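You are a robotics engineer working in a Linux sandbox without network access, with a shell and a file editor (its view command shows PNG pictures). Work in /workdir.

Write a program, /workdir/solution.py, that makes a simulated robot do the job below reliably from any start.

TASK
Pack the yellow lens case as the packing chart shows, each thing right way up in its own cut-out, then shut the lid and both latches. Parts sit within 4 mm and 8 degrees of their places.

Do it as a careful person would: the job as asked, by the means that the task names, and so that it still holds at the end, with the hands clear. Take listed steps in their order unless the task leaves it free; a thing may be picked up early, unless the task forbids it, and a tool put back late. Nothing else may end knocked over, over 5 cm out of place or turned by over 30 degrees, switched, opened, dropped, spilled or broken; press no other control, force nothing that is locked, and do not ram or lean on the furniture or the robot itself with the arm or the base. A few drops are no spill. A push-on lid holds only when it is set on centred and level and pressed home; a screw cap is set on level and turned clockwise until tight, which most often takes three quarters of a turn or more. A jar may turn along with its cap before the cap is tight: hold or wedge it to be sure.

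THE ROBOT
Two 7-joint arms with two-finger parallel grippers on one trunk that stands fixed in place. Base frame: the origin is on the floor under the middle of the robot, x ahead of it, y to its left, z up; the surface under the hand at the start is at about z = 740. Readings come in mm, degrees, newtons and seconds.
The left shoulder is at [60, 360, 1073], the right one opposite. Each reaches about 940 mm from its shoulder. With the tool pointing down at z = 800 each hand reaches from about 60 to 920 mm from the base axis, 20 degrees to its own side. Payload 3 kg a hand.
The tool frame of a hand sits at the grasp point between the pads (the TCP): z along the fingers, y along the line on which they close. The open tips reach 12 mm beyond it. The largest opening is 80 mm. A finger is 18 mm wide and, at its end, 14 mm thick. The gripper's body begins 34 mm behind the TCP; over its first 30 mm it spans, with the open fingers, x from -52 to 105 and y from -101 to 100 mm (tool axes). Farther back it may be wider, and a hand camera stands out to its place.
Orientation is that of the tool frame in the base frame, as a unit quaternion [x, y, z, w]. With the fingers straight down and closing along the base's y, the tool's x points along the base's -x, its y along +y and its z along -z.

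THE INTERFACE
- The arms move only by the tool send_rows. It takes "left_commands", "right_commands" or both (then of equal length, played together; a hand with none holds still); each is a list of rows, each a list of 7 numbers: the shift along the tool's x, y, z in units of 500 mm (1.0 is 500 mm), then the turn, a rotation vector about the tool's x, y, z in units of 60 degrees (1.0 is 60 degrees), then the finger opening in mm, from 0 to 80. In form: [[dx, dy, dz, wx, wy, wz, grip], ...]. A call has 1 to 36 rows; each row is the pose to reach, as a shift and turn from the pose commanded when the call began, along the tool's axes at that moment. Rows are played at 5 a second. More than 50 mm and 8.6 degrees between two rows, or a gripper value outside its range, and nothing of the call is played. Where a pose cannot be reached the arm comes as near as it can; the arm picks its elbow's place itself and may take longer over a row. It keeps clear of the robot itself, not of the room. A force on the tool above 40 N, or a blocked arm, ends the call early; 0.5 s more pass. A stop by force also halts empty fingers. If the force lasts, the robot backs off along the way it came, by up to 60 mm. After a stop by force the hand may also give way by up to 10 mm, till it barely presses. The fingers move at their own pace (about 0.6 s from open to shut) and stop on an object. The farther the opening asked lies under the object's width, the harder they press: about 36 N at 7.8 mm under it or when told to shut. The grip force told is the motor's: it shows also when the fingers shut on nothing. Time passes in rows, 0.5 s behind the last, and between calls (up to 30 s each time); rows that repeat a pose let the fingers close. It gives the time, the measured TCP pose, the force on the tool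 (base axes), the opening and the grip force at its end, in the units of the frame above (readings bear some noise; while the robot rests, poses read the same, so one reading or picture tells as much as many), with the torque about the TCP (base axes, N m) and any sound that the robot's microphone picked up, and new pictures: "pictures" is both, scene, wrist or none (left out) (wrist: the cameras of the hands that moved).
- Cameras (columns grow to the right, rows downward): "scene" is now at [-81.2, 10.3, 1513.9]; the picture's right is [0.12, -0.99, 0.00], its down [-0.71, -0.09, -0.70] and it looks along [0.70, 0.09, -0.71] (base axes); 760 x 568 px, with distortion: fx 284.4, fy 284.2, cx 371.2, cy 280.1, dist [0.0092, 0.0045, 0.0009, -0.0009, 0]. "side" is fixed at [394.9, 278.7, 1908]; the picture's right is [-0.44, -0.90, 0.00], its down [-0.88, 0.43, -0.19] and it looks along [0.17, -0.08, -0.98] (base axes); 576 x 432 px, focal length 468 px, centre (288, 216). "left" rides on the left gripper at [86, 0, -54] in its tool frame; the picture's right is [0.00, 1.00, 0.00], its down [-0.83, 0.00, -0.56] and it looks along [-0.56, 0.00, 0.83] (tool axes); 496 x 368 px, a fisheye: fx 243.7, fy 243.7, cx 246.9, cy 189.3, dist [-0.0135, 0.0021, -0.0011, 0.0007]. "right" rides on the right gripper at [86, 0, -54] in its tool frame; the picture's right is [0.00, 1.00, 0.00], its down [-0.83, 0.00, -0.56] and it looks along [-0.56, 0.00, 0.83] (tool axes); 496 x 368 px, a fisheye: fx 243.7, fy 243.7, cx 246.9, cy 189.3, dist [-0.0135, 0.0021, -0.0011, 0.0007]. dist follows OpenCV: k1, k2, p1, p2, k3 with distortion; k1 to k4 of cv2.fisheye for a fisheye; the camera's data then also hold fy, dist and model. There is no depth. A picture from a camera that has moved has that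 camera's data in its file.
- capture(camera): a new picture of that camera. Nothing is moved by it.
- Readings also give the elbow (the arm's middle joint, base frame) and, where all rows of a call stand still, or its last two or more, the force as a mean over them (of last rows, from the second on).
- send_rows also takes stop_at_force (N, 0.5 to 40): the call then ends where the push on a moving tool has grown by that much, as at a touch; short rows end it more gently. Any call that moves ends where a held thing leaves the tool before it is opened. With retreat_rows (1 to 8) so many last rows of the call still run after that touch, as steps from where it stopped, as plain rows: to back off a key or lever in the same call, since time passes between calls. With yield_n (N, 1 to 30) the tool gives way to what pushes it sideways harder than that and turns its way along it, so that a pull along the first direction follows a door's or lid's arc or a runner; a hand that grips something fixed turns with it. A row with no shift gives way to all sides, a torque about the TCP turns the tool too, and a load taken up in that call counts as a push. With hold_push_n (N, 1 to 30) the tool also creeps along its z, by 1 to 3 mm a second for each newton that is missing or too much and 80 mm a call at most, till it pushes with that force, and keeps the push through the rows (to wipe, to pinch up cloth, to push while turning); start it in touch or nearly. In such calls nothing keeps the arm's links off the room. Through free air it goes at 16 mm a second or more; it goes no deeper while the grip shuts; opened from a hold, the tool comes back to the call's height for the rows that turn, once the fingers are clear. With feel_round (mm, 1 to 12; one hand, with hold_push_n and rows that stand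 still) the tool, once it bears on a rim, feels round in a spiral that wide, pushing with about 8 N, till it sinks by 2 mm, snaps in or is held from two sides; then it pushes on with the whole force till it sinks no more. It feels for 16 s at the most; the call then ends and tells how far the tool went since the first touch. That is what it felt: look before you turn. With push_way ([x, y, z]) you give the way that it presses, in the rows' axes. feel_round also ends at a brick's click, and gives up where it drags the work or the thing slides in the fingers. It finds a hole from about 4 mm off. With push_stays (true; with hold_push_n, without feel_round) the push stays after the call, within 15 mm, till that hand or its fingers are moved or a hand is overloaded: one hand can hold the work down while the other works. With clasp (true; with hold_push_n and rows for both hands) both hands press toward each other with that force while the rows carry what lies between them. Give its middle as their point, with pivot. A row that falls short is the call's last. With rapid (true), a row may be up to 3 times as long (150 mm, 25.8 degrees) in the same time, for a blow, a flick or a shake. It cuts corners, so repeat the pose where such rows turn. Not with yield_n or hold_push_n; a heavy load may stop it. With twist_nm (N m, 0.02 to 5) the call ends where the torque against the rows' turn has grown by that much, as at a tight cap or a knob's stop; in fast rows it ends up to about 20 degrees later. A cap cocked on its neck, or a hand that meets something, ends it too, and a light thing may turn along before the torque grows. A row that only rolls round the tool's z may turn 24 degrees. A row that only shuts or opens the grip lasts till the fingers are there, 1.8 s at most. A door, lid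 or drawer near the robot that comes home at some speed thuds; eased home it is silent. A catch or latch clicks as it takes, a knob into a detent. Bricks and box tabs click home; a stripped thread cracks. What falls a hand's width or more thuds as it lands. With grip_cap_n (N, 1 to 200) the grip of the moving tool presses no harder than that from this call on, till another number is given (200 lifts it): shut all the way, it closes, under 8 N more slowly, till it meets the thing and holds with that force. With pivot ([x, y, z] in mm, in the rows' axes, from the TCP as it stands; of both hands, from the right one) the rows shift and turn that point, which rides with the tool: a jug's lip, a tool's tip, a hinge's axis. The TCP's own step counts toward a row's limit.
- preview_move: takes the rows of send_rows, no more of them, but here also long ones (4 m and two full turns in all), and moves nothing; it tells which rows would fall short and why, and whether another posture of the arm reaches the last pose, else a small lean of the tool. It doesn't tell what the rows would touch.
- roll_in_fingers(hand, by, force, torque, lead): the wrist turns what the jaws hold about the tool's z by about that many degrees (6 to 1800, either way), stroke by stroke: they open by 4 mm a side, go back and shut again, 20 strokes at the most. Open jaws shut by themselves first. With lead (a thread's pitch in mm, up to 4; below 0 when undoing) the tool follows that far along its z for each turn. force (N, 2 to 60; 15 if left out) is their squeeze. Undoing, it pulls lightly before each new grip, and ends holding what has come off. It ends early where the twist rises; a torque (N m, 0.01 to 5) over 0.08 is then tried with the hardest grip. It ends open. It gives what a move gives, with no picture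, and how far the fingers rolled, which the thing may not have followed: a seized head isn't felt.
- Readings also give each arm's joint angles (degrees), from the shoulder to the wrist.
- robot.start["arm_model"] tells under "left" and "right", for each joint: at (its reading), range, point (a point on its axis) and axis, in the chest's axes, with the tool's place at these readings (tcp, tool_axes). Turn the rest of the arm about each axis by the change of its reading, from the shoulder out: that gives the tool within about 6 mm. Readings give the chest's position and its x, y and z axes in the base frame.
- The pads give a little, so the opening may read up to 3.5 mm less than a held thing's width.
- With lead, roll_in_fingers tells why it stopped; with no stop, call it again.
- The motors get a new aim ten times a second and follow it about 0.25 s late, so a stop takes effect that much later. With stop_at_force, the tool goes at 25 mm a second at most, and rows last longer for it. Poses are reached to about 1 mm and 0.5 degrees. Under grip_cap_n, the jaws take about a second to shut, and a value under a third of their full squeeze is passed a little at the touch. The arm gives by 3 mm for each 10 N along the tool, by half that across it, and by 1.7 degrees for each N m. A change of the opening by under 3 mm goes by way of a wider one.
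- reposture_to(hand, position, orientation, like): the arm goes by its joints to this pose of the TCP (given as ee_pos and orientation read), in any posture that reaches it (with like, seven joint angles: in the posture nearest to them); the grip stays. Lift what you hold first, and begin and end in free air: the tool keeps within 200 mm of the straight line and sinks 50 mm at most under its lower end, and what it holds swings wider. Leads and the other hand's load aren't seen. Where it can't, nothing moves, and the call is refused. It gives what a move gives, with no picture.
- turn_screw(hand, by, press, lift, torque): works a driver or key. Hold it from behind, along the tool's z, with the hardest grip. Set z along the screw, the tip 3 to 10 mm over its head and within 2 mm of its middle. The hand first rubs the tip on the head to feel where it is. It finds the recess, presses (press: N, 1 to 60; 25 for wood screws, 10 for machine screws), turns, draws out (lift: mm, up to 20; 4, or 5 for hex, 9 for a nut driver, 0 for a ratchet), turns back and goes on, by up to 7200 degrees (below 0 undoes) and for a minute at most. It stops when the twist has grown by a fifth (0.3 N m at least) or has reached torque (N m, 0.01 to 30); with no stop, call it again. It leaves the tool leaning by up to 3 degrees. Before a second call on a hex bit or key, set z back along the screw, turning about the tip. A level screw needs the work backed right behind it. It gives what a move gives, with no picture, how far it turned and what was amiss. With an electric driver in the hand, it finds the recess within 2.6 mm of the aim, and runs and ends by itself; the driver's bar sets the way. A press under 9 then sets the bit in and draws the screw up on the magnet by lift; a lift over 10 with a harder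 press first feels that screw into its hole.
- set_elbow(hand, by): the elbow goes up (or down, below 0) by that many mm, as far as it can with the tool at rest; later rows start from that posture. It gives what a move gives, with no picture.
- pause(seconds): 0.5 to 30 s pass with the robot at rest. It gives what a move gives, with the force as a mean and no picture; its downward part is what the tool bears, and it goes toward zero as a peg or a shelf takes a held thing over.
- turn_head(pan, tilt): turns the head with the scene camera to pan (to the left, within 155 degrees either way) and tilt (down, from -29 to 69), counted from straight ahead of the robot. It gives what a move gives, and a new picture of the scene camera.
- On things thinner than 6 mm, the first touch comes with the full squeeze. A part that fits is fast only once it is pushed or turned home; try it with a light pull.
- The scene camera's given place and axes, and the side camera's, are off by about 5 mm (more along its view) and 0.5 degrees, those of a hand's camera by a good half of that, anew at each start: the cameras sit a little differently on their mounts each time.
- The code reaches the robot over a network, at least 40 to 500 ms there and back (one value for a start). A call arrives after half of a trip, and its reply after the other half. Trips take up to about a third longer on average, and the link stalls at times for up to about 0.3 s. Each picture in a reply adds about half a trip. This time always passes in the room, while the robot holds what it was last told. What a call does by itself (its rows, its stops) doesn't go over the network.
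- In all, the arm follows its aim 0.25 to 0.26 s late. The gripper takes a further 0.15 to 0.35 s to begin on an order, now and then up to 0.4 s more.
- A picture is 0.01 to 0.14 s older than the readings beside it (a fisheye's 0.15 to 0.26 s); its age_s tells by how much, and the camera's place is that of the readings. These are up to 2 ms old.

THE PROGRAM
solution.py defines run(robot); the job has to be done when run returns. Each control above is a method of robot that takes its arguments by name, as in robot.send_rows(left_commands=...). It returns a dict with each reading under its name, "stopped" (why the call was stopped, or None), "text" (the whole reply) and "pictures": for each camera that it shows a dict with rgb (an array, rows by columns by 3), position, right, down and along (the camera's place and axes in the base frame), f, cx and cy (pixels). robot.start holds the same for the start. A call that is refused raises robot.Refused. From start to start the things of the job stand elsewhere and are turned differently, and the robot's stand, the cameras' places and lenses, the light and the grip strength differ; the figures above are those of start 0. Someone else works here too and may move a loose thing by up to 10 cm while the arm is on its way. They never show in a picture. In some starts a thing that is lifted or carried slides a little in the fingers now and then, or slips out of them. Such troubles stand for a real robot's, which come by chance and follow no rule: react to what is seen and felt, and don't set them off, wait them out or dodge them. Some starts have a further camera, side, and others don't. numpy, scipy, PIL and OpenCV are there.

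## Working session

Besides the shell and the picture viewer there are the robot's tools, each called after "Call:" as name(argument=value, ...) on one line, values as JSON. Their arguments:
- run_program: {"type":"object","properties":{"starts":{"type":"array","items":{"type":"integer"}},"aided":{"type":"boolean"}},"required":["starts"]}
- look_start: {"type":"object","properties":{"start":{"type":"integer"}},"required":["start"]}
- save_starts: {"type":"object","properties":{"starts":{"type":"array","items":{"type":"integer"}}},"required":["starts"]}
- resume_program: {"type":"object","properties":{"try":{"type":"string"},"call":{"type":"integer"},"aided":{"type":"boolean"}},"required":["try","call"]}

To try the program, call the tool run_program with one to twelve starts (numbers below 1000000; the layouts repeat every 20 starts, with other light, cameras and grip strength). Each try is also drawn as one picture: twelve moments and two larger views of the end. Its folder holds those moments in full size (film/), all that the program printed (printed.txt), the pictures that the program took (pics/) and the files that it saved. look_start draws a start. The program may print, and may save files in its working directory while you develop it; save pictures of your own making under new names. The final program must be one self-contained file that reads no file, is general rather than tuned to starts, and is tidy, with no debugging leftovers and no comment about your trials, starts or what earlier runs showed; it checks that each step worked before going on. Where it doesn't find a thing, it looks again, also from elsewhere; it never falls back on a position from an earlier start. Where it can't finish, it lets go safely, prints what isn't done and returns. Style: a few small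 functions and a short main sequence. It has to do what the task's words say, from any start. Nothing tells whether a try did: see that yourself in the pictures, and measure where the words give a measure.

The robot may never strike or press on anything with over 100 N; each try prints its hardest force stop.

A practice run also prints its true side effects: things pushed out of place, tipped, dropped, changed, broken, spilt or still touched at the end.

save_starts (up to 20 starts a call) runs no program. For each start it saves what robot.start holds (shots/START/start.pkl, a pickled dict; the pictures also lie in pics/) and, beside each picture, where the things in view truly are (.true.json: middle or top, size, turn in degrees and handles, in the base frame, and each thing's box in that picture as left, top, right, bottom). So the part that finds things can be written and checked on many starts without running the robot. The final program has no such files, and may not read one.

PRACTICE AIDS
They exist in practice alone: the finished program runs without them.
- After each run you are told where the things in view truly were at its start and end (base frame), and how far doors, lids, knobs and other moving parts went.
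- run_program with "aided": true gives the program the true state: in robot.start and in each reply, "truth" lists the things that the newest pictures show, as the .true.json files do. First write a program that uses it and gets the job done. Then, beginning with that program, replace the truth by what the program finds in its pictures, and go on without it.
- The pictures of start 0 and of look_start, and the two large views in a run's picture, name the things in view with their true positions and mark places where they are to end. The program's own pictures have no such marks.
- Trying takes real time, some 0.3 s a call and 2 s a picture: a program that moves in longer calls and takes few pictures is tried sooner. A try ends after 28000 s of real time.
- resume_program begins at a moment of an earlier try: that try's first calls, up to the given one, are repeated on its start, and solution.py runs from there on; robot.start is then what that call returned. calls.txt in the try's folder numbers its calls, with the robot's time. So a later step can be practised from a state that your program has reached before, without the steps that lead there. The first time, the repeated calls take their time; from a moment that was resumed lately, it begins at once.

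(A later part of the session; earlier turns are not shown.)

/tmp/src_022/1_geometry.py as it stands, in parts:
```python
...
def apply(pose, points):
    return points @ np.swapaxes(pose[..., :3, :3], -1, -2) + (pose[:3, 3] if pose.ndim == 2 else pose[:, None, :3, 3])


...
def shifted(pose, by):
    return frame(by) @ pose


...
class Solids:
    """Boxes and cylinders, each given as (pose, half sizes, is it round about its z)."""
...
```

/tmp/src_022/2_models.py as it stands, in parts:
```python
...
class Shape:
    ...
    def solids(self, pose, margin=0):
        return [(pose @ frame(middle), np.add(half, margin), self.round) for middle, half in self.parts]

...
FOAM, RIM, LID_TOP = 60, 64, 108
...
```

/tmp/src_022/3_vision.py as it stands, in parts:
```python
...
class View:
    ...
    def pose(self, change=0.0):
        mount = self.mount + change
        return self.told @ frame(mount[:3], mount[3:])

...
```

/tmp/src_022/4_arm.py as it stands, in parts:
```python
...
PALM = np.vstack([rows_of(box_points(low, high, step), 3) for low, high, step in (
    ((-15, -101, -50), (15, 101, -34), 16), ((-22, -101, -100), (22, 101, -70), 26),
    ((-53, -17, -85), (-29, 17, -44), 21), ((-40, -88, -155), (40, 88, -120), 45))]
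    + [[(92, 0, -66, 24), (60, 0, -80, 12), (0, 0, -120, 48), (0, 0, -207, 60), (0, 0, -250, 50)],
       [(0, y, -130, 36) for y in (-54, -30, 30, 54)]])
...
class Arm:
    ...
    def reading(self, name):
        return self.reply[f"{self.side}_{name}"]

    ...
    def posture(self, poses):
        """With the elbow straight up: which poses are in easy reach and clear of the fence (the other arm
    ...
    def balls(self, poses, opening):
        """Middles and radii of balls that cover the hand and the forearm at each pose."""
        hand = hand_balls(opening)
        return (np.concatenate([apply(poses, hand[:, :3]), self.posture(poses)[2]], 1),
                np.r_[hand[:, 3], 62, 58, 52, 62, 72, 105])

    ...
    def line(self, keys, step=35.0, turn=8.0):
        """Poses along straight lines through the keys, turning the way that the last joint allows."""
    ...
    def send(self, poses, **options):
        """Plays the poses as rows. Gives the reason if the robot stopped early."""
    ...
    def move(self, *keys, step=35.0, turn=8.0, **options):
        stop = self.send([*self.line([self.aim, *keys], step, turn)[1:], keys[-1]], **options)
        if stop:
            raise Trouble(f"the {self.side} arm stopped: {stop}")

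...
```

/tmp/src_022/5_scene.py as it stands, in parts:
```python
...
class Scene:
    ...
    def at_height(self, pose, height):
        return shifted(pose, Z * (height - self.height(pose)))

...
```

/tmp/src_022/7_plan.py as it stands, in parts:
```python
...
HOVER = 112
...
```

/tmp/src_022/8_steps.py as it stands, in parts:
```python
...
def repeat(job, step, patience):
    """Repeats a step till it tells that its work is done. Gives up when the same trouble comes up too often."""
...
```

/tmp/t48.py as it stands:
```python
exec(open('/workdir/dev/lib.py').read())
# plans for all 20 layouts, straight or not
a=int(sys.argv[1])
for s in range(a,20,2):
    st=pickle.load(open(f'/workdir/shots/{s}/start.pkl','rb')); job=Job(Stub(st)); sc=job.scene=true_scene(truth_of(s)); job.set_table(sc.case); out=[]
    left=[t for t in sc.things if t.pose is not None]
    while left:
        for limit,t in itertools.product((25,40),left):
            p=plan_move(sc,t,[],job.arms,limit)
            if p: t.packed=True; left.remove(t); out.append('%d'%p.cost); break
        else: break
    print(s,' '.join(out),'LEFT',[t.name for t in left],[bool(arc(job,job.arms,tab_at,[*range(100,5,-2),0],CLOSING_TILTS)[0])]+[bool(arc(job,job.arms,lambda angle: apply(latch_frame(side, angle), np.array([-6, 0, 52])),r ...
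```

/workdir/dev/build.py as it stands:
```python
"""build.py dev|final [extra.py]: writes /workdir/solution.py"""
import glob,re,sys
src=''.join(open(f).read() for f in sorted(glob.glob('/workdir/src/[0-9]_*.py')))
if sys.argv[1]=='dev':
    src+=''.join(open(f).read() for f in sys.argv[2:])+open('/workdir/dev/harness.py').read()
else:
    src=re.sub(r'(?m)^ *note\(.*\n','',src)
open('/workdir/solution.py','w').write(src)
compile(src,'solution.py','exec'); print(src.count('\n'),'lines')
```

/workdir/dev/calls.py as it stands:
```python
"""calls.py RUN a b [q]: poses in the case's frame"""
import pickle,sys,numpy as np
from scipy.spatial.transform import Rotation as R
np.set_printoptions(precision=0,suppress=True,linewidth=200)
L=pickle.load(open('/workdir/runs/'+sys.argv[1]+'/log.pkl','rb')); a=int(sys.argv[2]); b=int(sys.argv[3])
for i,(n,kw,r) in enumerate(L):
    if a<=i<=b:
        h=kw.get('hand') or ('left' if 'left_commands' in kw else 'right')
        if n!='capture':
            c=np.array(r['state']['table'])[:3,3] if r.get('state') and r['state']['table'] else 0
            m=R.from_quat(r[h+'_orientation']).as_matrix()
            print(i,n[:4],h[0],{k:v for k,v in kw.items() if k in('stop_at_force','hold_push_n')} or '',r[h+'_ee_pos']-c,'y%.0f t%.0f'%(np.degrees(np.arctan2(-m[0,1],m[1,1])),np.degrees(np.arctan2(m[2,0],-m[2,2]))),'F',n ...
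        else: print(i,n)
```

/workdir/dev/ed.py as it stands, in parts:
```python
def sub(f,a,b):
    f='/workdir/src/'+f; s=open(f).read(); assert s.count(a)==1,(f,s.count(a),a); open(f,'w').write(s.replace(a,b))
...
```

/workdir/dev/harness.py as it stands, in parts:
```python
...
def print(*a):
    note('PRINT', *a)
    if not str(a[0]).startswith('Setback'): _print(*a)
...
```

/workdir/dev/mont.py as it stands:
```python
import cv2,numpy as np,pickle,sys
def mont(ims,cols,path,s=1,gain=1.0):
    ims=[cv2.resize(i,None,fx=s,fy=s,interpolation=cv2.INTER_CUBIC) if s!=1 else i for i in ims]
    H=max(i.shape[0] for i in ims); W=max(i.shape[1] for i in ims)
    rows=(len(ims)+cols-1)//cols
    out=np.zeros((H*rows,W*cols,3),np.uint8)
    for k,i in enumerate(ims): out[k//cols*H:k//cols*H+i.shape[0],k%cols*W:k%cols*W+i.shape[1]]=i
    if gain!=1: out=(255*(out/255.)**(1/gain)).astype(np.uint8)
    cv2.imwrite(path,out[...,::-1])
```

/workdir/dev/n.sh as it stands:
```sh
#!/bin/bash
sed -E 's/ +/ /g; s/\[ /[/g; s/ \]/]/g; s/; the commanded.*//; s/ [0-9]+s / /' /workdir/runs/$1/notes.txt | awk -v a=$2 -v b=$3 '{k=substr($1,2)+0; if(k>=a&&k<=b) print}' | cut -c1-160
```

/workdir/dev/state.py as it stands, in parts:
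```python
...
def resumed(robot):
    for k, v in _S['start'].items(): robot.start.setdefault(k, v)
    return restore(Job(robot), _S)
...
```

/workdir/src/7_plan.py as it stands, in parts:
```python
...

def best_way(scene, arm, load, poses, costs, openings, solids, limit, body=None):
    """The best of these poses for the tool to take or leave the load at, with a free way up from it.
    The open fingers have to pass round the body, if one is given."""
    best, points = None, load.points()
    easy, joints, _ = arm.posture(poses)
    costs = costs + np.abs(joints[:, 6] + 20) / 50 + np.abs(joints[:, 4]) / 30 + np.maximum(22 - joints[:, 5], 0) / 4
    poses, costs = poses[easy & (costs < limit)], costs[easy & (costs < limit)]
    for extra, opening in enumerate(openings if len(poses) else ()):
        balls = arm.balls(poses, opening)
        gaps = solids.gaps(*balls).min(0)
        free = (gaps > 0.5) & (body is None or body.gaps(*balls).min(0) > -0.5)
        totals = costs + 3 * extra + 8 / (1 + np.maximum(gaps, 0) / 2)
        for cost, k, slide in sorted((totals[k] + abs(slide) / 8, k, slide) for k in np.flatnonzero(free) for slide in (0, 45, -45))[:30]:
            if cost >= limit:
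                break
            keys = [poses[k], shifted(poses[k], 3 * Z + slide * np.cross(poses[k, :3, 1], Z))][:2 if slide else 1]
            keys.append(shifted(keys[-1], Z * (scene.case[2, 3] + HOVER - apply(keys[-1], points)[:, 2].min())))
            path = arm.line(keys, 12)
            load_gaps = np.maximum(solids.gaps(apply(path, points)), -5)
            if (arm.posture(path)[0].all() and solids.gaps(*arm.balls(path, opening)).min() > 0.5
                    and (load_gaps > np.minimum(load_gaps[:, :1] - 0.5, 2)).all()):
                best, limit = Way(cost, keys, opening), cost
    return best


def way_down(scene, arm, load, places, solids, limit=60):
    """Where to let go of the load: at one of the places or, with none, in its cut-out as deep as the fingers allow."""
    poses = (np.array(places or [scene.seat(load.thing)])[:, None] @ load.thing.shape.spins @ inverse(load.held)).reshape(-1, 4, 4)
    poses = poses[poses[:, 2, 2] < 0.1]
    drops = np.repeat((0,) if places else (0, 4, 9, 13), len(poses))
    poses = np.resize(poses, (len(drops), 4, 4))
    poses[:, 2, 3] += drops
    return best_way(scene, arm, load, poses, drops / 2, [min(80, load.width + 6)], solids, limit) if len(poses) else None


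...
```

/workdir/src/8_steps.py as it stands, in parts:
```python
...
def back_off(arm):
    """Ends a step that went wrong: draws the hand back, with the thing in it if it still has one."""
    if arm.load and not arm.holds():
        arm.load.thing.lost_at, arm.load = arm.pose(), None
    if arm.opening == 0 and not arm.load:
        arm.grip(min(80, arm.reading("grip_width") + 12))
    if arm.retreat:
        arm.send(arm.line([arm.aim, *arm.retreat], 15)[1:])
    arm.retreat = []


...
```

```bash
cd /workdir; python3 dev/calls.py 022_start129 331 345 q; python3 dev/calls.py 022_start129 373 382; python3 dev/calls.py 022_start129 426 440 q; ls runs/022_start129/pics | head -400 | awk -F_ '{k=$1+0; if(k>=425&&k<=445) print}'; grep -n "" runs/022_start129/calls.txt | sed -n '430,440p' | cut -c1-200
```

```text
331 capture
332 repo r  [-93. -41. 218.] y67 t-0 F [0. 0. 0.] w40 q [ 36.  20.  -1. 108.   0.  51. -31.] 
333 repo r  [-142. -163.  254.] y45 t-0 F [-1.  0.  0.] w40 q [ 33.   1.  -5. 130.   0.  49. -17.] 
334 repo r  [-193. -296.  293.] y22 t0 F [-0. -0.  1.] w40 q [ 15. -19.   0. 145.   0.  54.  -6.] 
335 repo r  [-243. -420.  330.] y-0 t-0 F [-0. -0. -0.] w40 q [ -2. -34.   0. 151.   0.  62.  -2.] 
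336 repo l  [-196.  342.  277.] y27 t12 F [-0. -1.  0.] w80 q [ -6. -14.   0. 141.   5.  64.  18.] 
337 repo l  [-157.  277.  233.] y49 t22 F [-0.  1. -1.] w80 q [ -4.  -1.   3. 134.  18.  64.  38.] 
338 repo l  [-117.  212.  188.] y72 t32 F [ 0.  0. -1.] w80 q [  3.   9.   0. 131.  37.  56.  49.] 
339 repo l  [-85. 158. 152.] y90 t40 F [-1.  1.  1.] w80 q [  8.  16.   0. 129.  60.  47.  51.] 
340 send l  [-85. 159. 152.] y90 t40 F [ 0. -0.  0.] w0 q [  7.  16.   0. 129.  60.  47.  51.] 
341 send l {'stop_at_force': 2} [-86. 158.  37.] y90 t40 F [ 0. -0.  0.] w0 q [  6.  32.   3. 124.  69.  41.  38.] stopped in row 31 (left hand): the force
342 send l {'hold_push_n': 4} [-128.  242.   15.] y90 t42 F [1. 0. 1.] w0 q [ -2.  31.   0. 130.  69.  45.  26.] stopped in row 28 (left hand): the force
343 send l  [-128.  241.  143.] y90 t41 F [-0.  0.  0.] w0 q [ -0.  12.  -2. 137.  58.  52.  41.] 
344 repo l  [-133.  260.  185.] y83 t28 F [ 0. -1.  0.] w0 q [  2.   4.  -4. 138.  38.  49.  53.] 
345 repo l  [-137.  280.  227.] y76 t14 F [-0.  1.  0.] w0 q [  3.  -4.  -3. 139.  18.  49.  64.] 
373 capture
374 repo l  [-70. 157. 150.] y-20 t10 F [-0. -1.  0.] w80 
375 repo l  [-68. 157. 151.] y44 t16 F [0. 0. 1.] w80 
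376 repo l  [-66. 157. 152.] y90 t20 F [1. 0. 0.] w80 
377 send l  [-66. 157. 152.] y90 t20 F [ 0. -0.  0.] w0 
378 send l {'stop_at_force': 2} [-66. 157.  31.] y90 t20 F [0. 1. 0.] w0 stopped in row 32 (left hand): the force
379 send l {'hold_push_n': 4} [-15. 297.  30.] y90 t20 F [ 0. -2.  9.] w0 
380 send l  [-15. 297. 138.] y90 t20 F [ 1.  1. -0.] w0 
381 repo l  [-15. 298. 206.] y80 t10 F [ 1.  0. -0.] w0 
382 repo l  [-16. 299. 270.] y70 t-0 F [-0.  1. -1.] w0 
426 send l  [-12. 289.  93.] y-135 t-60 F [-0.  0.  0.] w21 q [ -11.   58.    3.   69.   30.  104. -150.] 
427 send l {'stop_at_force': 4} [-12. 288.  90.] y-135 t-60 F [-1.  0.  1.] w21 q [ -11.   59.    3.   69.   30.  104. -150.] stopped in row 2 (left hand): the force 
428 send l  [-12. 288.  90.] y-135 t-60 F [ 0. -1.  0.] w28 q [ -11.   59.    3.   69.   30.  104. -150.] 
429 send l  [-12. 289. 202.] y-135 t-60 F [-0. -0.  0.] w28 q [ -13.   48.    5.   71.   30.  111. -145.] 
430 capture
431 repo l  [-27. 290. 187.] y-159 t-55 F [0. 0. 0.] w28 q [  -4.   51.   -1.   64.   16.  117. -163.] 
432 repo l  [-40. 292. 174.] y179 t-50 F [ 1. -0. -1.] w28 q [   1.   48.    1.   71.    0.  112. -179.] 
433 repo l  [-55. 294. 160.] y154 t-45 F [-0.  1. -1.] w28 q [   6.   39.    1.   88.  -14.   97. -195.] 
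434 capture
435 send l {'stop_at_force': 4} [-55. 292.  82.] y155 t-45 F [-0.  1.  0.] w38 q [   5.   46.    2.   87.  -14.   90. -193.] stopped in row 23 (left hand): the force
436 capture
437 send l  [-48. 291.  81.] y154 t-42 F [ 0. -0.  4.] w38 q [   5.   45.    3.   88.  -14.   88. -192.] stopped in row 4 (left hand): the force 
438 repo l  [-45. 289. 106.] y-169 t-37 F [0. 1. 0.] w38 q [   0.   41.   -0.   91.    6.   85. -172.] 
439 repo l  [-41. 288. 133.] y-130 t-31 F [ 0.  1. -1.] w38 q [  -2.   30.   -2.  106.   24.   68. -148.] 
440 repo l  [-36. 286. 163.] y-86 t-24 F [ 1.  0. -1.] w38 q [  -2.   18.    0.  123.   35.   45. -115.] 
431_left.json
431_left.png
433_left.json
433_left.png
435_left.json
435_left.png
437_left.json
437_left.png
440_left.json
440_left.png
443_left.json
443_left.png
430:430 928.2 s capture
431:431 940.3 s reposture_to
432:432 941.5 s reposture_to
433:433 942.8 s reposture_to
434:434 943.0 s capture
435:435 950.9 s send_rows
436:436 951.0 s capture
437:437 952.7 s send_rows
438:438 954.0 s reposture_to
439:439 955.4 s reposture_to
440:440 957.0 s reposture_to
```

```bash
cd /workdir; python3 - <<'E'
import pickle,numpy as np
L=pickle.load(open('runs/022_start129/log.pkl','rb'))
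for i in (342,435,437):
    n,kw,r=L[i]; print(i,n,{k:(v if 'commands' not in k else (len(v),np.round(v[0],3).tolist(),np.round(v[-1],3).tolist())) for k,v in kw.items()}); print(r['text'][:900]); print()
print([ (j) for j in L[0][2]['arm_model']['left']['range']])
print(np.round(L[437][2]['state']['board'],2), np.round(L[437][2]['state']['case'],1))
E
python3 -c "
import sys; sys.path.insert(0,'dev')
from mont import mont
import inspect; print(inspect.getsource(mont))"; ls runs/022_start129/film
```

```text
342 send_rows {'left_commands': (30, [-0.007, 0.004, -0.006, -0.0, -0.0, -0.0, 0.0], [-0.213, 0.112, -0.179, -0.0, -0.0, -0.0, 0.0]), 'hold_push_n': 4}
clock: 708.3
left_ee_pos: [534.2, 290.2, 755.2]
left_orientation: [-0.659, 0.663, -0.253, -0.249]
left_ft_force: [0.6, 0.1, 0.7]
left_moment: [0.01, 0.0, 0.03]
left_grip_width: 0.1
left_grip_force: 0.1
left_joint angles: [-1.5, 31.3, 0.4, 130.3, 69.4, 44.9, 26.1]
left_elbow: [293.0, 364.9, 1296.1]
right_ee_pos: [420.2, -372.0, 1070.0]
right_orientation: [0.0, 1.0, -0.002, -0.001]
right_ft_force: [0.5, 0.1, 0.5]
right_moment: [-0.01, -0.02, 0.02]
right_grip_width: 39.8
right_grip_force: 0.2
right_joint angles: [-2.0, -33.6, 0.2, 151.2, -0.1, 62.5, -1.8]
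right_elbow: [-45.9, -354.2, 1381.0]
left joints allow a turn about the tool's z of: [320.0, -90.0]
chest position: [-0.1, 0.1, 1072.9]
chest axes: [[1.0, 0.0, 0.0], [0.0, 1.0, 0.0], [0.0, 0.0, 1.0]]
head pan, tilt: [5.0, 47.1]
stops so far: 1, the hardest at 40 N
stopped in row 28 (left hand): the force on the tool passed its limit at 40 

435 send_rows {'left_commands': (31, [-0.0, 0.002, 0.0, -0.001, 0.0, -0.001, 38.0], [0.165, 0.002, 0.145, -0.001, 0.0, -0.001, 38.0]), 'stop_at_force': 4}
clock: 950.9
left_ee_pos: [608.0, 340.5, 822.4]
left_orientation: [0.902, -0.203, -0.373, -0.083]
left_ft_force: [-0.4, 0.8, 0.2]
left_moment: [-0.01, -0.01, -0.01]
left_grip_width: 38.2
left_grip_force: 0.1
left_joint angles: [5.3, 46.2, 2.0, 87.0, -14.1, 90.4, -192.7]
left_elbow: [342.9, 331.9, 1231.7]
right_ee_pos: [420.2, -371.9, 1070.3]
right_orientation: [0.0, 1.0, -0.002, -0.001]
right_ft_force: [0.3, 0.0, 0.2]
right_moment: [-0.03, 0.0, -0.01]
right_grip_width: 39.8
right_grip_force: 0.0
right_joint angles: [-2.0, -33.5, 0.2, 151.1, -0.1, 62.5, -1.8]
right_elbow: [-45.9, -354.2, 1381.0]
left joints allow a turn about the tool's z of: [20.0, -350.0]
chest position: [-0.1, 0.1, 1072.9]
chest axes: [[1.0, 0.0, 0.0], [0.0, 1.0, 0.0], [0.0, 0.0, 1.0]]
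head pan, tilt: [5.0, 47.1]
stops so far: 1, the hardest at 40 N
stopped in row 23 (left hand): the force on the tool changed by as muc

437 send_rows {'left_commands': (11, [0.014, -0.0, 0.015, 0.001, -0.0, 0.0, 38.0], [-0.111, -0.0, -0.109, 0.003, -0.001, 0.001, 38.0])}
clock: 952.7
left_ee_pos: [614.3, 339.5, 821.3]
left_orientation: [0.91, -0.206, -0.352, -0.08]
left_ft_force: [0.5, -0.5, 4.5]
left_moment: [-0.06, -0.13, 0.03]
left_grip_width: 38.2
left_grip_force: 0.1
left_joint angles: [4.6, 45.4, 2.6, 88.0, -14.2, 87.7, -192.4]
left_elbow: [341.8, 332.1, 1233.6]
right_ee_pos: [420.1, -372.0, 1070.3]
right_orientation: [0.0, 1.0, -0.002, -0.001]
right_ft_force: [0.2, 0.3, 0.4]
right_moment: [0.01, -0.05, 0.0]
right_grip_width: 39.8
right_grip_force: 0.0
right_joint angles: [-2.0, -33.5, 0.2, 151.1, -0.1, 62.5, -1.8]
right_elbow: [-45.9, -354.2, 1381.0]
left joints allow a turn about the tool's z of: [20.0, -350.0]
chest position: [-0.2, 0.0, 1072.9]
chest axes: [[1.0, 0.0, 0.0001], [0.0, 1.0, 0.0001], [-0.0001, -0.0001, 1.0]]
head pan, tilt: [5.0, 47.1]
stops so far: 2, the hardest at 58 N
stopped in row 4 (left hand): the force on the tool passed i

[[-164.0, 164.0], [-99.0, 99.0], [-164.0, 164.0], [6.0, 174.0], [-164.0, 164.0], [-33.0, 179.0], [-209.0, 119.0]]
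[[ 5.0000e-01 -1.2000e-01 -8.6000e-01  9.4232e+02]
 [ 6.0000e-02  9.9000e-01 -1.0000e-01  3.9941e+02]
 [ 8.7000e-01  0.0000e+00  5.0000e-01  8.6746e+02]
 [ 0.0000e+00  0.0000e+00  0.0000e+00  1.0000e+00]] [[  1.    0.   -0.  662.4]
 [ -0.    1.   -0.   47.9]
 [  0.    0.    1.  740. ]
 [  0.    0.    0.    1. ]]
def mont(ims,cols,path,s=1,gain=1.0):
    ims=[cv2.resize(i,None,fx=s,fy=s,interpolation=cv2.INTER_CUBIC) if s!=1 else i for i in ims]
    H=max(i.shape[0] for i in ims); W=max(i.shape[1] for i in ims)
    rows=(len(ims)+cols-1)//cols
    out=np.zeros((H*rows,W*cols,3),np.uint8)
    for k,i in enumerate(ims): out[k//cols*H:k//cols*H+i.shape[0],k%cols*W:k%cols*W+i.shape[1]]=i
    if gain!=1: out=(255*(out/255.)**(1/gain)).astype(np.uint8)
    cv2.imwrite(path,out[...,::-1])

00_0s.png
01_37s.png
02_102s.png
03_150s.png
04_212s.png
05_295s.png
06_371s.png
07_520s.png
08_757s.png
09_940s.png
10_1105s.png
11_1257s.png
```

```bash
cd /workdir; dev/n.sh 022_start119 374 600 | grep -v -E "follow|^#[0-9]+ case" | head -70; ls dev
```

```text
#374 heard: thud
#374 STOP stopped (left hand): the held thing left the tool
#379 lead None [-1.3, 2.3, 3.4] 59.60
#381 PRINT Setback: the left arm stopped: stopped (left hand): the held thing left the tool
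#404 seated lens brush 0.00 [0. 0. 0.] [0. -0. 0.]
#404 anyhow lens brush 0.84 [61. 213.5 8.] [0.6 0.8 0.] [0.62, 0.2, 0.62, 0.84]
#404 top [0.62, 0.96, 0.79, 0.96]
#416 anyhow lens brush 0.84 [61.1 213.3 8.] [0.6 0.8 -0.] [0.58, 0.11, 0.57, 0.84]
#416 top [0.53, 0.98, 0.81, 0.96]
#416 plan lens brush c40 left w22 pick[y124 t30 o44 n2 c20] place[y-90 t-59 o28 n2 c5] 8 0.00
#425 near lens brush 0.83 [0.3 0.4 0.] False 0.42
#427 near lens brush 0.84 [-0.1 0.1 0.] False 0.57
#428 width 21.30 22.00
#439 held lens brush 0.75 [0.2 0. -3.3] [0. -0.8 -0.] 0.75 0.78
#441 in 0.14 0.00 -0.32 False
#444 stands 0.72
#444 plan lens brush c24 left w16 pick[y-178 t-44 o38 n2 c7] place[y-89 t45 o22 n2 c11] 0 
#453 near lens brush 0.75 [-0.7 -0.3 0.] False 0.34
#455 near lens brush 0.68 [-0.8 0.1 -0.] False 0.38
#456 width 15.60 16.00
#467 held lens brush 0.69 [-0.3 -0.2 0.9] [-0. -0. 0.4] 0.69 0.69
#469 in 60.22 50.00 62.44 True
#470 felt 58.53 [1.9 9.1]
#470 PRINT Setback: the lens brush did not come to rest in its place.
#472 held lens brush 0.65 [-0.7 -0. -0.2] [0. -0.1 0.3] 0.65 0.72
#488 held lens brush 0.73 [-0.5 -0.1 -0.5] [-0. -0.1 0.4] 0.73 0.75
#490 in 60.29 50.00 63.00 True
#491 felt 60.01 [-0.1 10.7]
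#491 PRINT Setback: the lens brush did not come to rest in its place.
#493 held lens brush 0.72 [-0.5 -0.1 0.3] [0. -0.1 0.1] 0.72 0.70
#509 held lens brush 0.72 [-0.4 -0.2 0.1] [-0. -0.1 0.3] 0.72 0.73
#511 in 60.19 50.00 63.00 True
#512 felt 60.21 [0.3 9.6]
#512 PRINT Setback: the lens brush did not come to rest in its place.
#514 held lens brush 0.72 [-0.4 -0.2 -0.2] [-0. -0.1 0.2] 0.72 0.72
#531 held lens brush 0.72 [0.1 -0.8 -0.1] [0.1 0. 0.2] 0.72 0.71
#533 in -0.98 0.00 0.00 False
#536 stands 0.76
#536 plan lens brush c14 left w16 pick[y0 t9 o38 n2 c2] place[y-89 t10 o22 n2 c9] 0 
#541 near lens brush 0.75 [0.1 -0.1 -0.] False 0.25
#543 near lens brush 0.76 [0.2 0. -0.] False 0.30
#544 width 15.20 16.00
#551 held lens brush 0.75 [-0.4 -0.2 0.6] [0.1 0. 0.3] 0.75 0.75
#553 in 56.47 50.00 58.81 True
#556 seated lens brush 0.79 [-0.2 -0.6 -0.] [0. 0.3 -0.2]
#565 lead None [4.6, 3.1, -2.9] 60.30
#565 plan card holder c18 right w70 pick[y142 t0 o80 n2 c6] place[y44 t0 o76 n2 c1] 8 1.00
#572 near card holder 0.90 [-0.2 -0.1 0.] False 0.40
#574 near card holder 0.92 [-0.2 0.1 0.] False 0.56
#575 width 69.40 70.00
#580 held card holder 0.90 [0.4 -0.5 0.6] [-0.1 -0. -0.] 0.90 0.90
#582 in -0.09 -0.00 0.01 True
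#585 stands 0.91
#589 lead None [-1.2, -1.8, 3.2] 60.10
#600 plan card holder c5 right w14 pick[y-45 t0 o36 n2 c2] place[y90 t0 o20 n2 c3] 0 
ba.npy
ba.py
base.py
build.py
calls.py
cam.py
cmp.py
drop.py
e1.py
e2.py
e3.py
e4.py
ed.py
ev.sh
harness.py
lib.py
lifts.py
m6.npy
mont.py
n.sh
restore.py
state.py
sum.py
track.py
x1.py
x2.py
x3.py
xlib.py
```

```bash
cd /workdir; cat dev/ed.py; cat dev/state.py dev/restore.py; python3 - <<'E'
exec(open('/workdir/dev/ed.py').read())
sub(P,'''def best_way(scene, arm, load, poses, costs, openings, solids, limit, body=None):''','''def stays_clear(gaps, margin):
    """Whether the gaps along a path keep this margin, or at least as much as they begin with."""
    gaps = np.maximum(gaps, -5)
    return (gaps > np.minimum(gaps[:, :1] - 0.5, margin)).all()


def best_way(scene, arm, load, poses, costs, openings, solids, limit, body=None):''')
sub(P,'''            load_gaps = np.maximum(solids.gaps(apply(path, points)), -5)
            if (arm.posture(path)[0].all() and solids.gaps(*arm.balls(path, opening)).min() > 0.5
                    and (load_gaps > np.minimum(load_gaps[:, :1] - 0.5, 2)).all()):
''','''            if (arm.posture(path)[0].all() and solids.gaps(*arm.balls(path, opening)).min() > 0.5
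                    and stays_clear(solids.gaps(apply(path, points)), 2)
                    and stays_clear(Solids(load.solids(poses[k])).gaps(apply(path, PALM[:, :3]), PALM[:, 3]), -2)):
''')
sub(P,'''    drops = np.repeat((0,) if places else (0, 4, 9, 13), len(poses))
''','''    drops = np.repeat([0] if places else [drop for drop in (0, 4, 9, 13) if load.thing.floor[2] + drop < FOAM], len(poses))
''')
sub(T,'''    if arm.retreat:
        arm.send(arm.line([arm.aim, *arm.retreat], 15)[1:])
''','''    keys = [key for key in arm.retreat if key[2, 3] > arm.aim[2, 3] - 2]
    if keys:
        arm.send(arm.line([arm.aim, *keys], 15)[1:])
''')
E
export OMP_NUM_THREADS=1 OPENBLAS_NUM_THREADS=1; (timeout 550 python3 /tmp/t48.py 0 > /tmp/p0.txt 2>&1 &  timeout 550 python3 /tmp/t48.py 1 > /tmp/p1.txt 2>&1; wait); diff /tmp/o0.txt /tmp/p0.txt; diff /tmp/o1.txt /tmp/p1.txt; sed -n 30,80p dev/lib.py
```

```text
def sub(f,a,b):
    f='/workdir/src/'+f; s=open(f).read(); assert s.count(a)==1,(f,s.count(a),a); open(f,'w').write(s.replace(a,b))
def between(f,a,b,new):
    f='/workdir/src/'+f; s=open(f).read(); i=s.index(a); j=s.index(b,i) if b else len(s); open(f,'w').write(s[:i]+new+s[j:])
G,M,V,A,S,P,T='1_geometry.py','2_models.py','3_vision.py','4_arm.py','5_scene.py','7_plan.py','8_steps.py'
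"""state.py RUN call: writes /tmp/state.py, an extra file whose resumed(robot) gives the Job as it was at the next call; its run goes on from there"""
import sys,pickle,json,numpy as np
L=pickle.load(open(f'/workdir/runs/{sys.argv[1]}/log.pkl','rb')); st=L[0][2]
S=dict(L[int(sys.argv[2])+1][2]['state'],start={k:st[k] for k in('arm_model','chest position','chest axes')})
open('/tmp/state.py','w').write(open('/workdir/dev/restore.py').read()+"""
_S = %r
def resumed(robot):
    for k, v in _S['start'].items(): robot.start.setdefault(k, v)
    return restore(Job(robot), _S)
def run(robot):
    job = resumed(robot)
    try:
        repeat(job, pack, 6); repeat(job, shut_lid, 2); repeat(job, shut_latch, 4)
    except (Trouble, robot.Refused) as trouble:
        print(f"Not done: {trouble}.")
    repeat(job, clear_hands, 2)
"""%json.loads(json.dumps(S,default=lambda a:np.asarray(a).tolist())))
print([(p is not None,k) for p,k,n in S['things']],S['busy'],S['loads'])


def restore(job, S):
    sc = job.scene; A = lambda p: None if p is None else np.array(p)
    sc.case, sc.table, sc.board, sc.lid, sc.latched = A(S['case']), A(S['table']), A(S['board']), S['lid'], set(S['latched'])
    job.set_table(sc.table); sc.case = A(S["case"])
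    for t, (p, k, n) in zip(sc.things, S['things']): t.pose, t.packed, t.setbacks = A(p), k, n
    for a, m, o, l in zip(job.arms, S['mounts'], S['openings'], S['loads']):
        a.mount[:], a.opening, a.load = m, o, l and Load(sc.things[l[0]], np.array(l[1]), l[2])
    job.busy = {a for a, b in zip(job.arms, S['busy']) if b}
    return job
8,9c8,9
< 14 12 13 7 18 7 5 20 6 8 3 LEFT [] [True, True, True]
< 16 10 5 5 5 18 19 3 4 7 4 LEFT [] [True, True, True]
---
> 14 12 13 7 18 7 5 21 6 8 3 LEFT [] [True, True, True]
> 16 10 5 5 5 19 19 3 4 7 4 LEFT [] [True, True, True]
2c2
< 3 13 5 6 17 9 3 6 4 3 LEFT ['wide lens'] [True, True, True]
---
> 3 13 5 6 18 9 3 6 4 3 LEFT ['wide lens'] [True, True, True]
class Stub:
    def __init__(s,start): s.start=start
def true_scene(T):
    sc=Scene(); sc.case=true_case(T); sc.table=sc.case.copy()
    for t in T:
        if 'chart' in t['name']: sc.board=frame((*t['centre'][:2],740),Z*(t['yaw']+90))@frame((-26,0,0))@BOARD_REST
    for t in sorted(T,key=lambda t:-t['centre'][1]):
        for th in sc.things:
            if th.pose is None and th.name in t['name'] and 'case' not in t['name']: th.pose=true_pose(t); break
    return sc
def say(sc,plan):
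    if not plan: return 'NONE'
    f=lambda w:'y%d t%d o%d n%d c%.0f'%(yaw_of(w.keys[0]),np.degrees(np.arctan2(w.keys[0][2,0],-w.keys[0][2,2])),w.opening,len(w.keys),w.cost)
    return '%s w%d pick[%s] place[%s z%.0f]'%(plan.arm.side,plan.load.width,f(plan.pick),f(plan.place),sc.height(plan.place.keys[0]))
def load_log(run):
    L=pickle.load(open(f'/workdir/runs/{run}/log.pkl','rb'))
    return L
def pic_of(r,cam=None):
    p=r['pictures']; p=p[cam] if cam else next(iter(p.values()))
    return dict(p,rgb=cv2.imdecode(p['rgb'],1))
class Replay:
    class Refused(Exception): pass
    def __init__(s,L):
        s.L=L; s.i=0; s.start=dict(L[0][2],pictures={k:pic_of(L[0][2],k) for k in L[0][2]['pictures']})
def view_at(L,i,mounts):
    n,kw,r=L[i]; side=kw['camera']
    rb=Stub(L[0][2]); rb.capture=lambda camera:{'pictures':{camera:pic_of(r,camera)}}
    arm=Arm(rb,side); arm.mount=mounts[side]
    j=i
    while f'{side}_ee_pos' not in L[j][2]: j-=1
    arm.reply=L[j][2]; v=arm.look(); v.arm=arm; v.i=i; v.truth=r.get('truth'); return v
def captures(L): return [i for i,(n,kw,r) in enumerate(L) if n=='capture']
def calibrated(L):
    m={'left':np.zeros(6),'right':np.zeros(6)}
    vs=[view_at(L,i,m) for i in captures(L)[:6]]
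    T=[t for v in vs for t in v.truth]
    case,q=follow(CASE,true_case(T),vs,slack=(10,10,2,1e-3,1e-3,5),reaches=(8,4,2,1,1),calibrate=True)
    return m,case
def all_truth(L,upto):
    T={}
    for n,kw,r in L[:upto+1]:
        for t in r.get('truth') or []: T[(t['name'],t['centre'][1]>0 if 'batt' in t['name'] else 0)]=t
    return list(T.values())
def crop(view,im,pt,s=3,r=90):
    c=np.rint(view.pixels(pt)*s).astype(int); im=cv2.copyMakeBorder(im,r,r,r,r,0)
    c=np.clip(c,0,np.array(im.shape[1::-1])-2*r-1)
    return im[c[1]:c[1]+2*r,c[0]:c[0]+2*r]
def save(name,rows):
    w=max(sum(i.shape[1] for i in r) for r in rows)
    R=[np.hstack(r) for r in rows if len(r)]
    cv2.imwrite(name,np.vstack([cv2.copyMakeBorder(r,0,0,0,w-r.shape[1],0) for r in R])[...,::-1])
```

```bash
cd /workdir; python3 dev/state.py 022_start129 341; cat >> /tmp/state.py <<'E'
def run(robot):
    job = resumed(robot); arm = job.arms[0]
    print(arm.pose()[:3,3]-job.scene.case[:3,3])
    stroke = np.array([-55.8,139.2,0])
    for k in range(1):
        print(arm.send(arm.line([arm.aim, shifted(arm.aim, stroke)], 5)[1:], hold_push_n=4, push_way=(-arm.aim[2, :3]).tolist()))
        print(arm.pose()[:3,3]-job.scene.case[:3,3], arm.reading('ft_force'), arm.reply['text'][-400:])
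    arm.move(job.scene.at_height(arm.aim, HOVER + 30), step=20)
E
python3 dev/build.py dev /tmp/state.py
```

```text
[(False, True), (False, True), (False, True), (False, True), (False, False), (False, True), (False, True), (False, True), (False, True), (False, True)] [True, False] [None, None]
1864 lines
```

Call:
resume_program(try="022_start129", call=341)

```text
start 129: the program ran to its end; ended at 711 s after 2 calls; force stops 0; side effects: none; picture: runs/023_start129/film.png
truly, at the start (base frame, mm): wide lens middle [700.0, -287.0, 770.0], turned 175.0 degrees; portrait lens middle [727.0, 426.0, 778.0], turned 109.0 degrees; fisheye lens middle [755.0, 252.0, 765.0], turned -126.0 degrees; air blower middle [794.0, -394.0, 783.0], turned 80.0 degrees; flash unit middle [609.0, -346.0, 777.0], turned -168.0 degrees; orange battery middle [599.0, -260.0, 767.0], turned 80.0 degrees; orange battery middle [587.0, 339.0, 767.0], turned 147.0 degrees; filter wallet middle [648.0, 471.0, 769.0], turned 95.0 degrees; card holder middle [538.0, -239.0, 763.0], turned 73.0 degrees; lens brush middle [599.0, 287.0, 751.0], turned 6.0 degrees; left lens case latch middle [531.0, 133.0, 776.0], turned to 70.0 degrees (shut 0.0, open 70.0); right lens case latch middle [531.0, -37.0, 776.0], turned to 70.0 degrees (shut 0.0, open 70.0); lens case lid middle [813.0, 48.0, 898.0], turned to 100.0 degrees (shut 0.0, open 100.0); yellow lens case middle [657.0, 48.0, 772.0], turned -90.0 degrees
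truly, at the end (base frame, mm): wide lens middle [708.0, 143.0, 800.0], turned -173.0 degrees; portrait lens middle [708.0, 65.0, 794.0], turned 120.0 degrees; fisheye lens middle [710.0, -1.0, 801.0], turned -101.0 degrees; air blower middle [710.0, -57.0, 793.0], turned 96.0 degrees; flash unit middle [624.0, 139.0, 795.0], turned -90.0 degrees; orange battery middle [643.0, 41.0, 799.0], turned 90.0 degrees; orange battery middle [642.0, 83.0, 799.0], turned 90.0 degrees; filter wallet middle [649.0, -31.0, 797.0], turned 90.0 degrees; card holder middle [601.0, -38.0, 801.0], turned 90.0 degrees; lens brush middle [593.0, 198.0, 751.0], turned 1.0 degrees; left lens case latch middle [531.0, 133.0, 776.0], turned to 70.0 degrees (shut 0.0, open 70.0); yellow lens case middle [657.0, 48.0, 772.0], turned -90.0 degrees; right lens case latch middle [531.0, -37.0, 776.0], turned to 70.0 degrees (shut 0.0, open 70.0); lens case lid middle [813.0, 48.0, 898.0], turned to 100.0 degrees (shut 0.0, open 100.0); packing chart middle [967.0, 403.0, 873.0], turned -83.0 degrees
truly, parts that move: left lens case latch turns from 0 (shut) to 70 (open) degrees: 70 at the start, 70 to 70 on the way, 70 at the end; right lens case latch turns from 0 (shut) to 70 (open) degrees: 70 at the start, 70 to 70 on the way, 70 at the end; lens case lid turns from 0 (shut) to 100 (open) degrees: 100 at the start, 100 to 100 on the way, 100 at the end
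[-86.3 156.7  37.2]
None
[-142.2  295.    15. ] [0.5, -1.9, 0.7] _force: [0.1, 0.1, 0.9]
right_moment: [0.0, -0.02, 0.02]
right_grip_width: 39.8
right_grip_force: 0.0
right_joint angles: [-2.0, -33.6, 0.2, 151.2, -0.1, 62.5, -1.8]
right_elbow: [-46.5, -353.0, 1381.3]
left joints allow a turn about the tool's z of: [320.0, -90.0]
chest position: [-0.1, 0.0, 1072.9]
chest axes: [[1.0, 0.0, 0.0], [0.0, 1.0, 0.0001], [0.0, -0.0001, 1.0]]
head pan, tilt: [5.0, 47.1]
```

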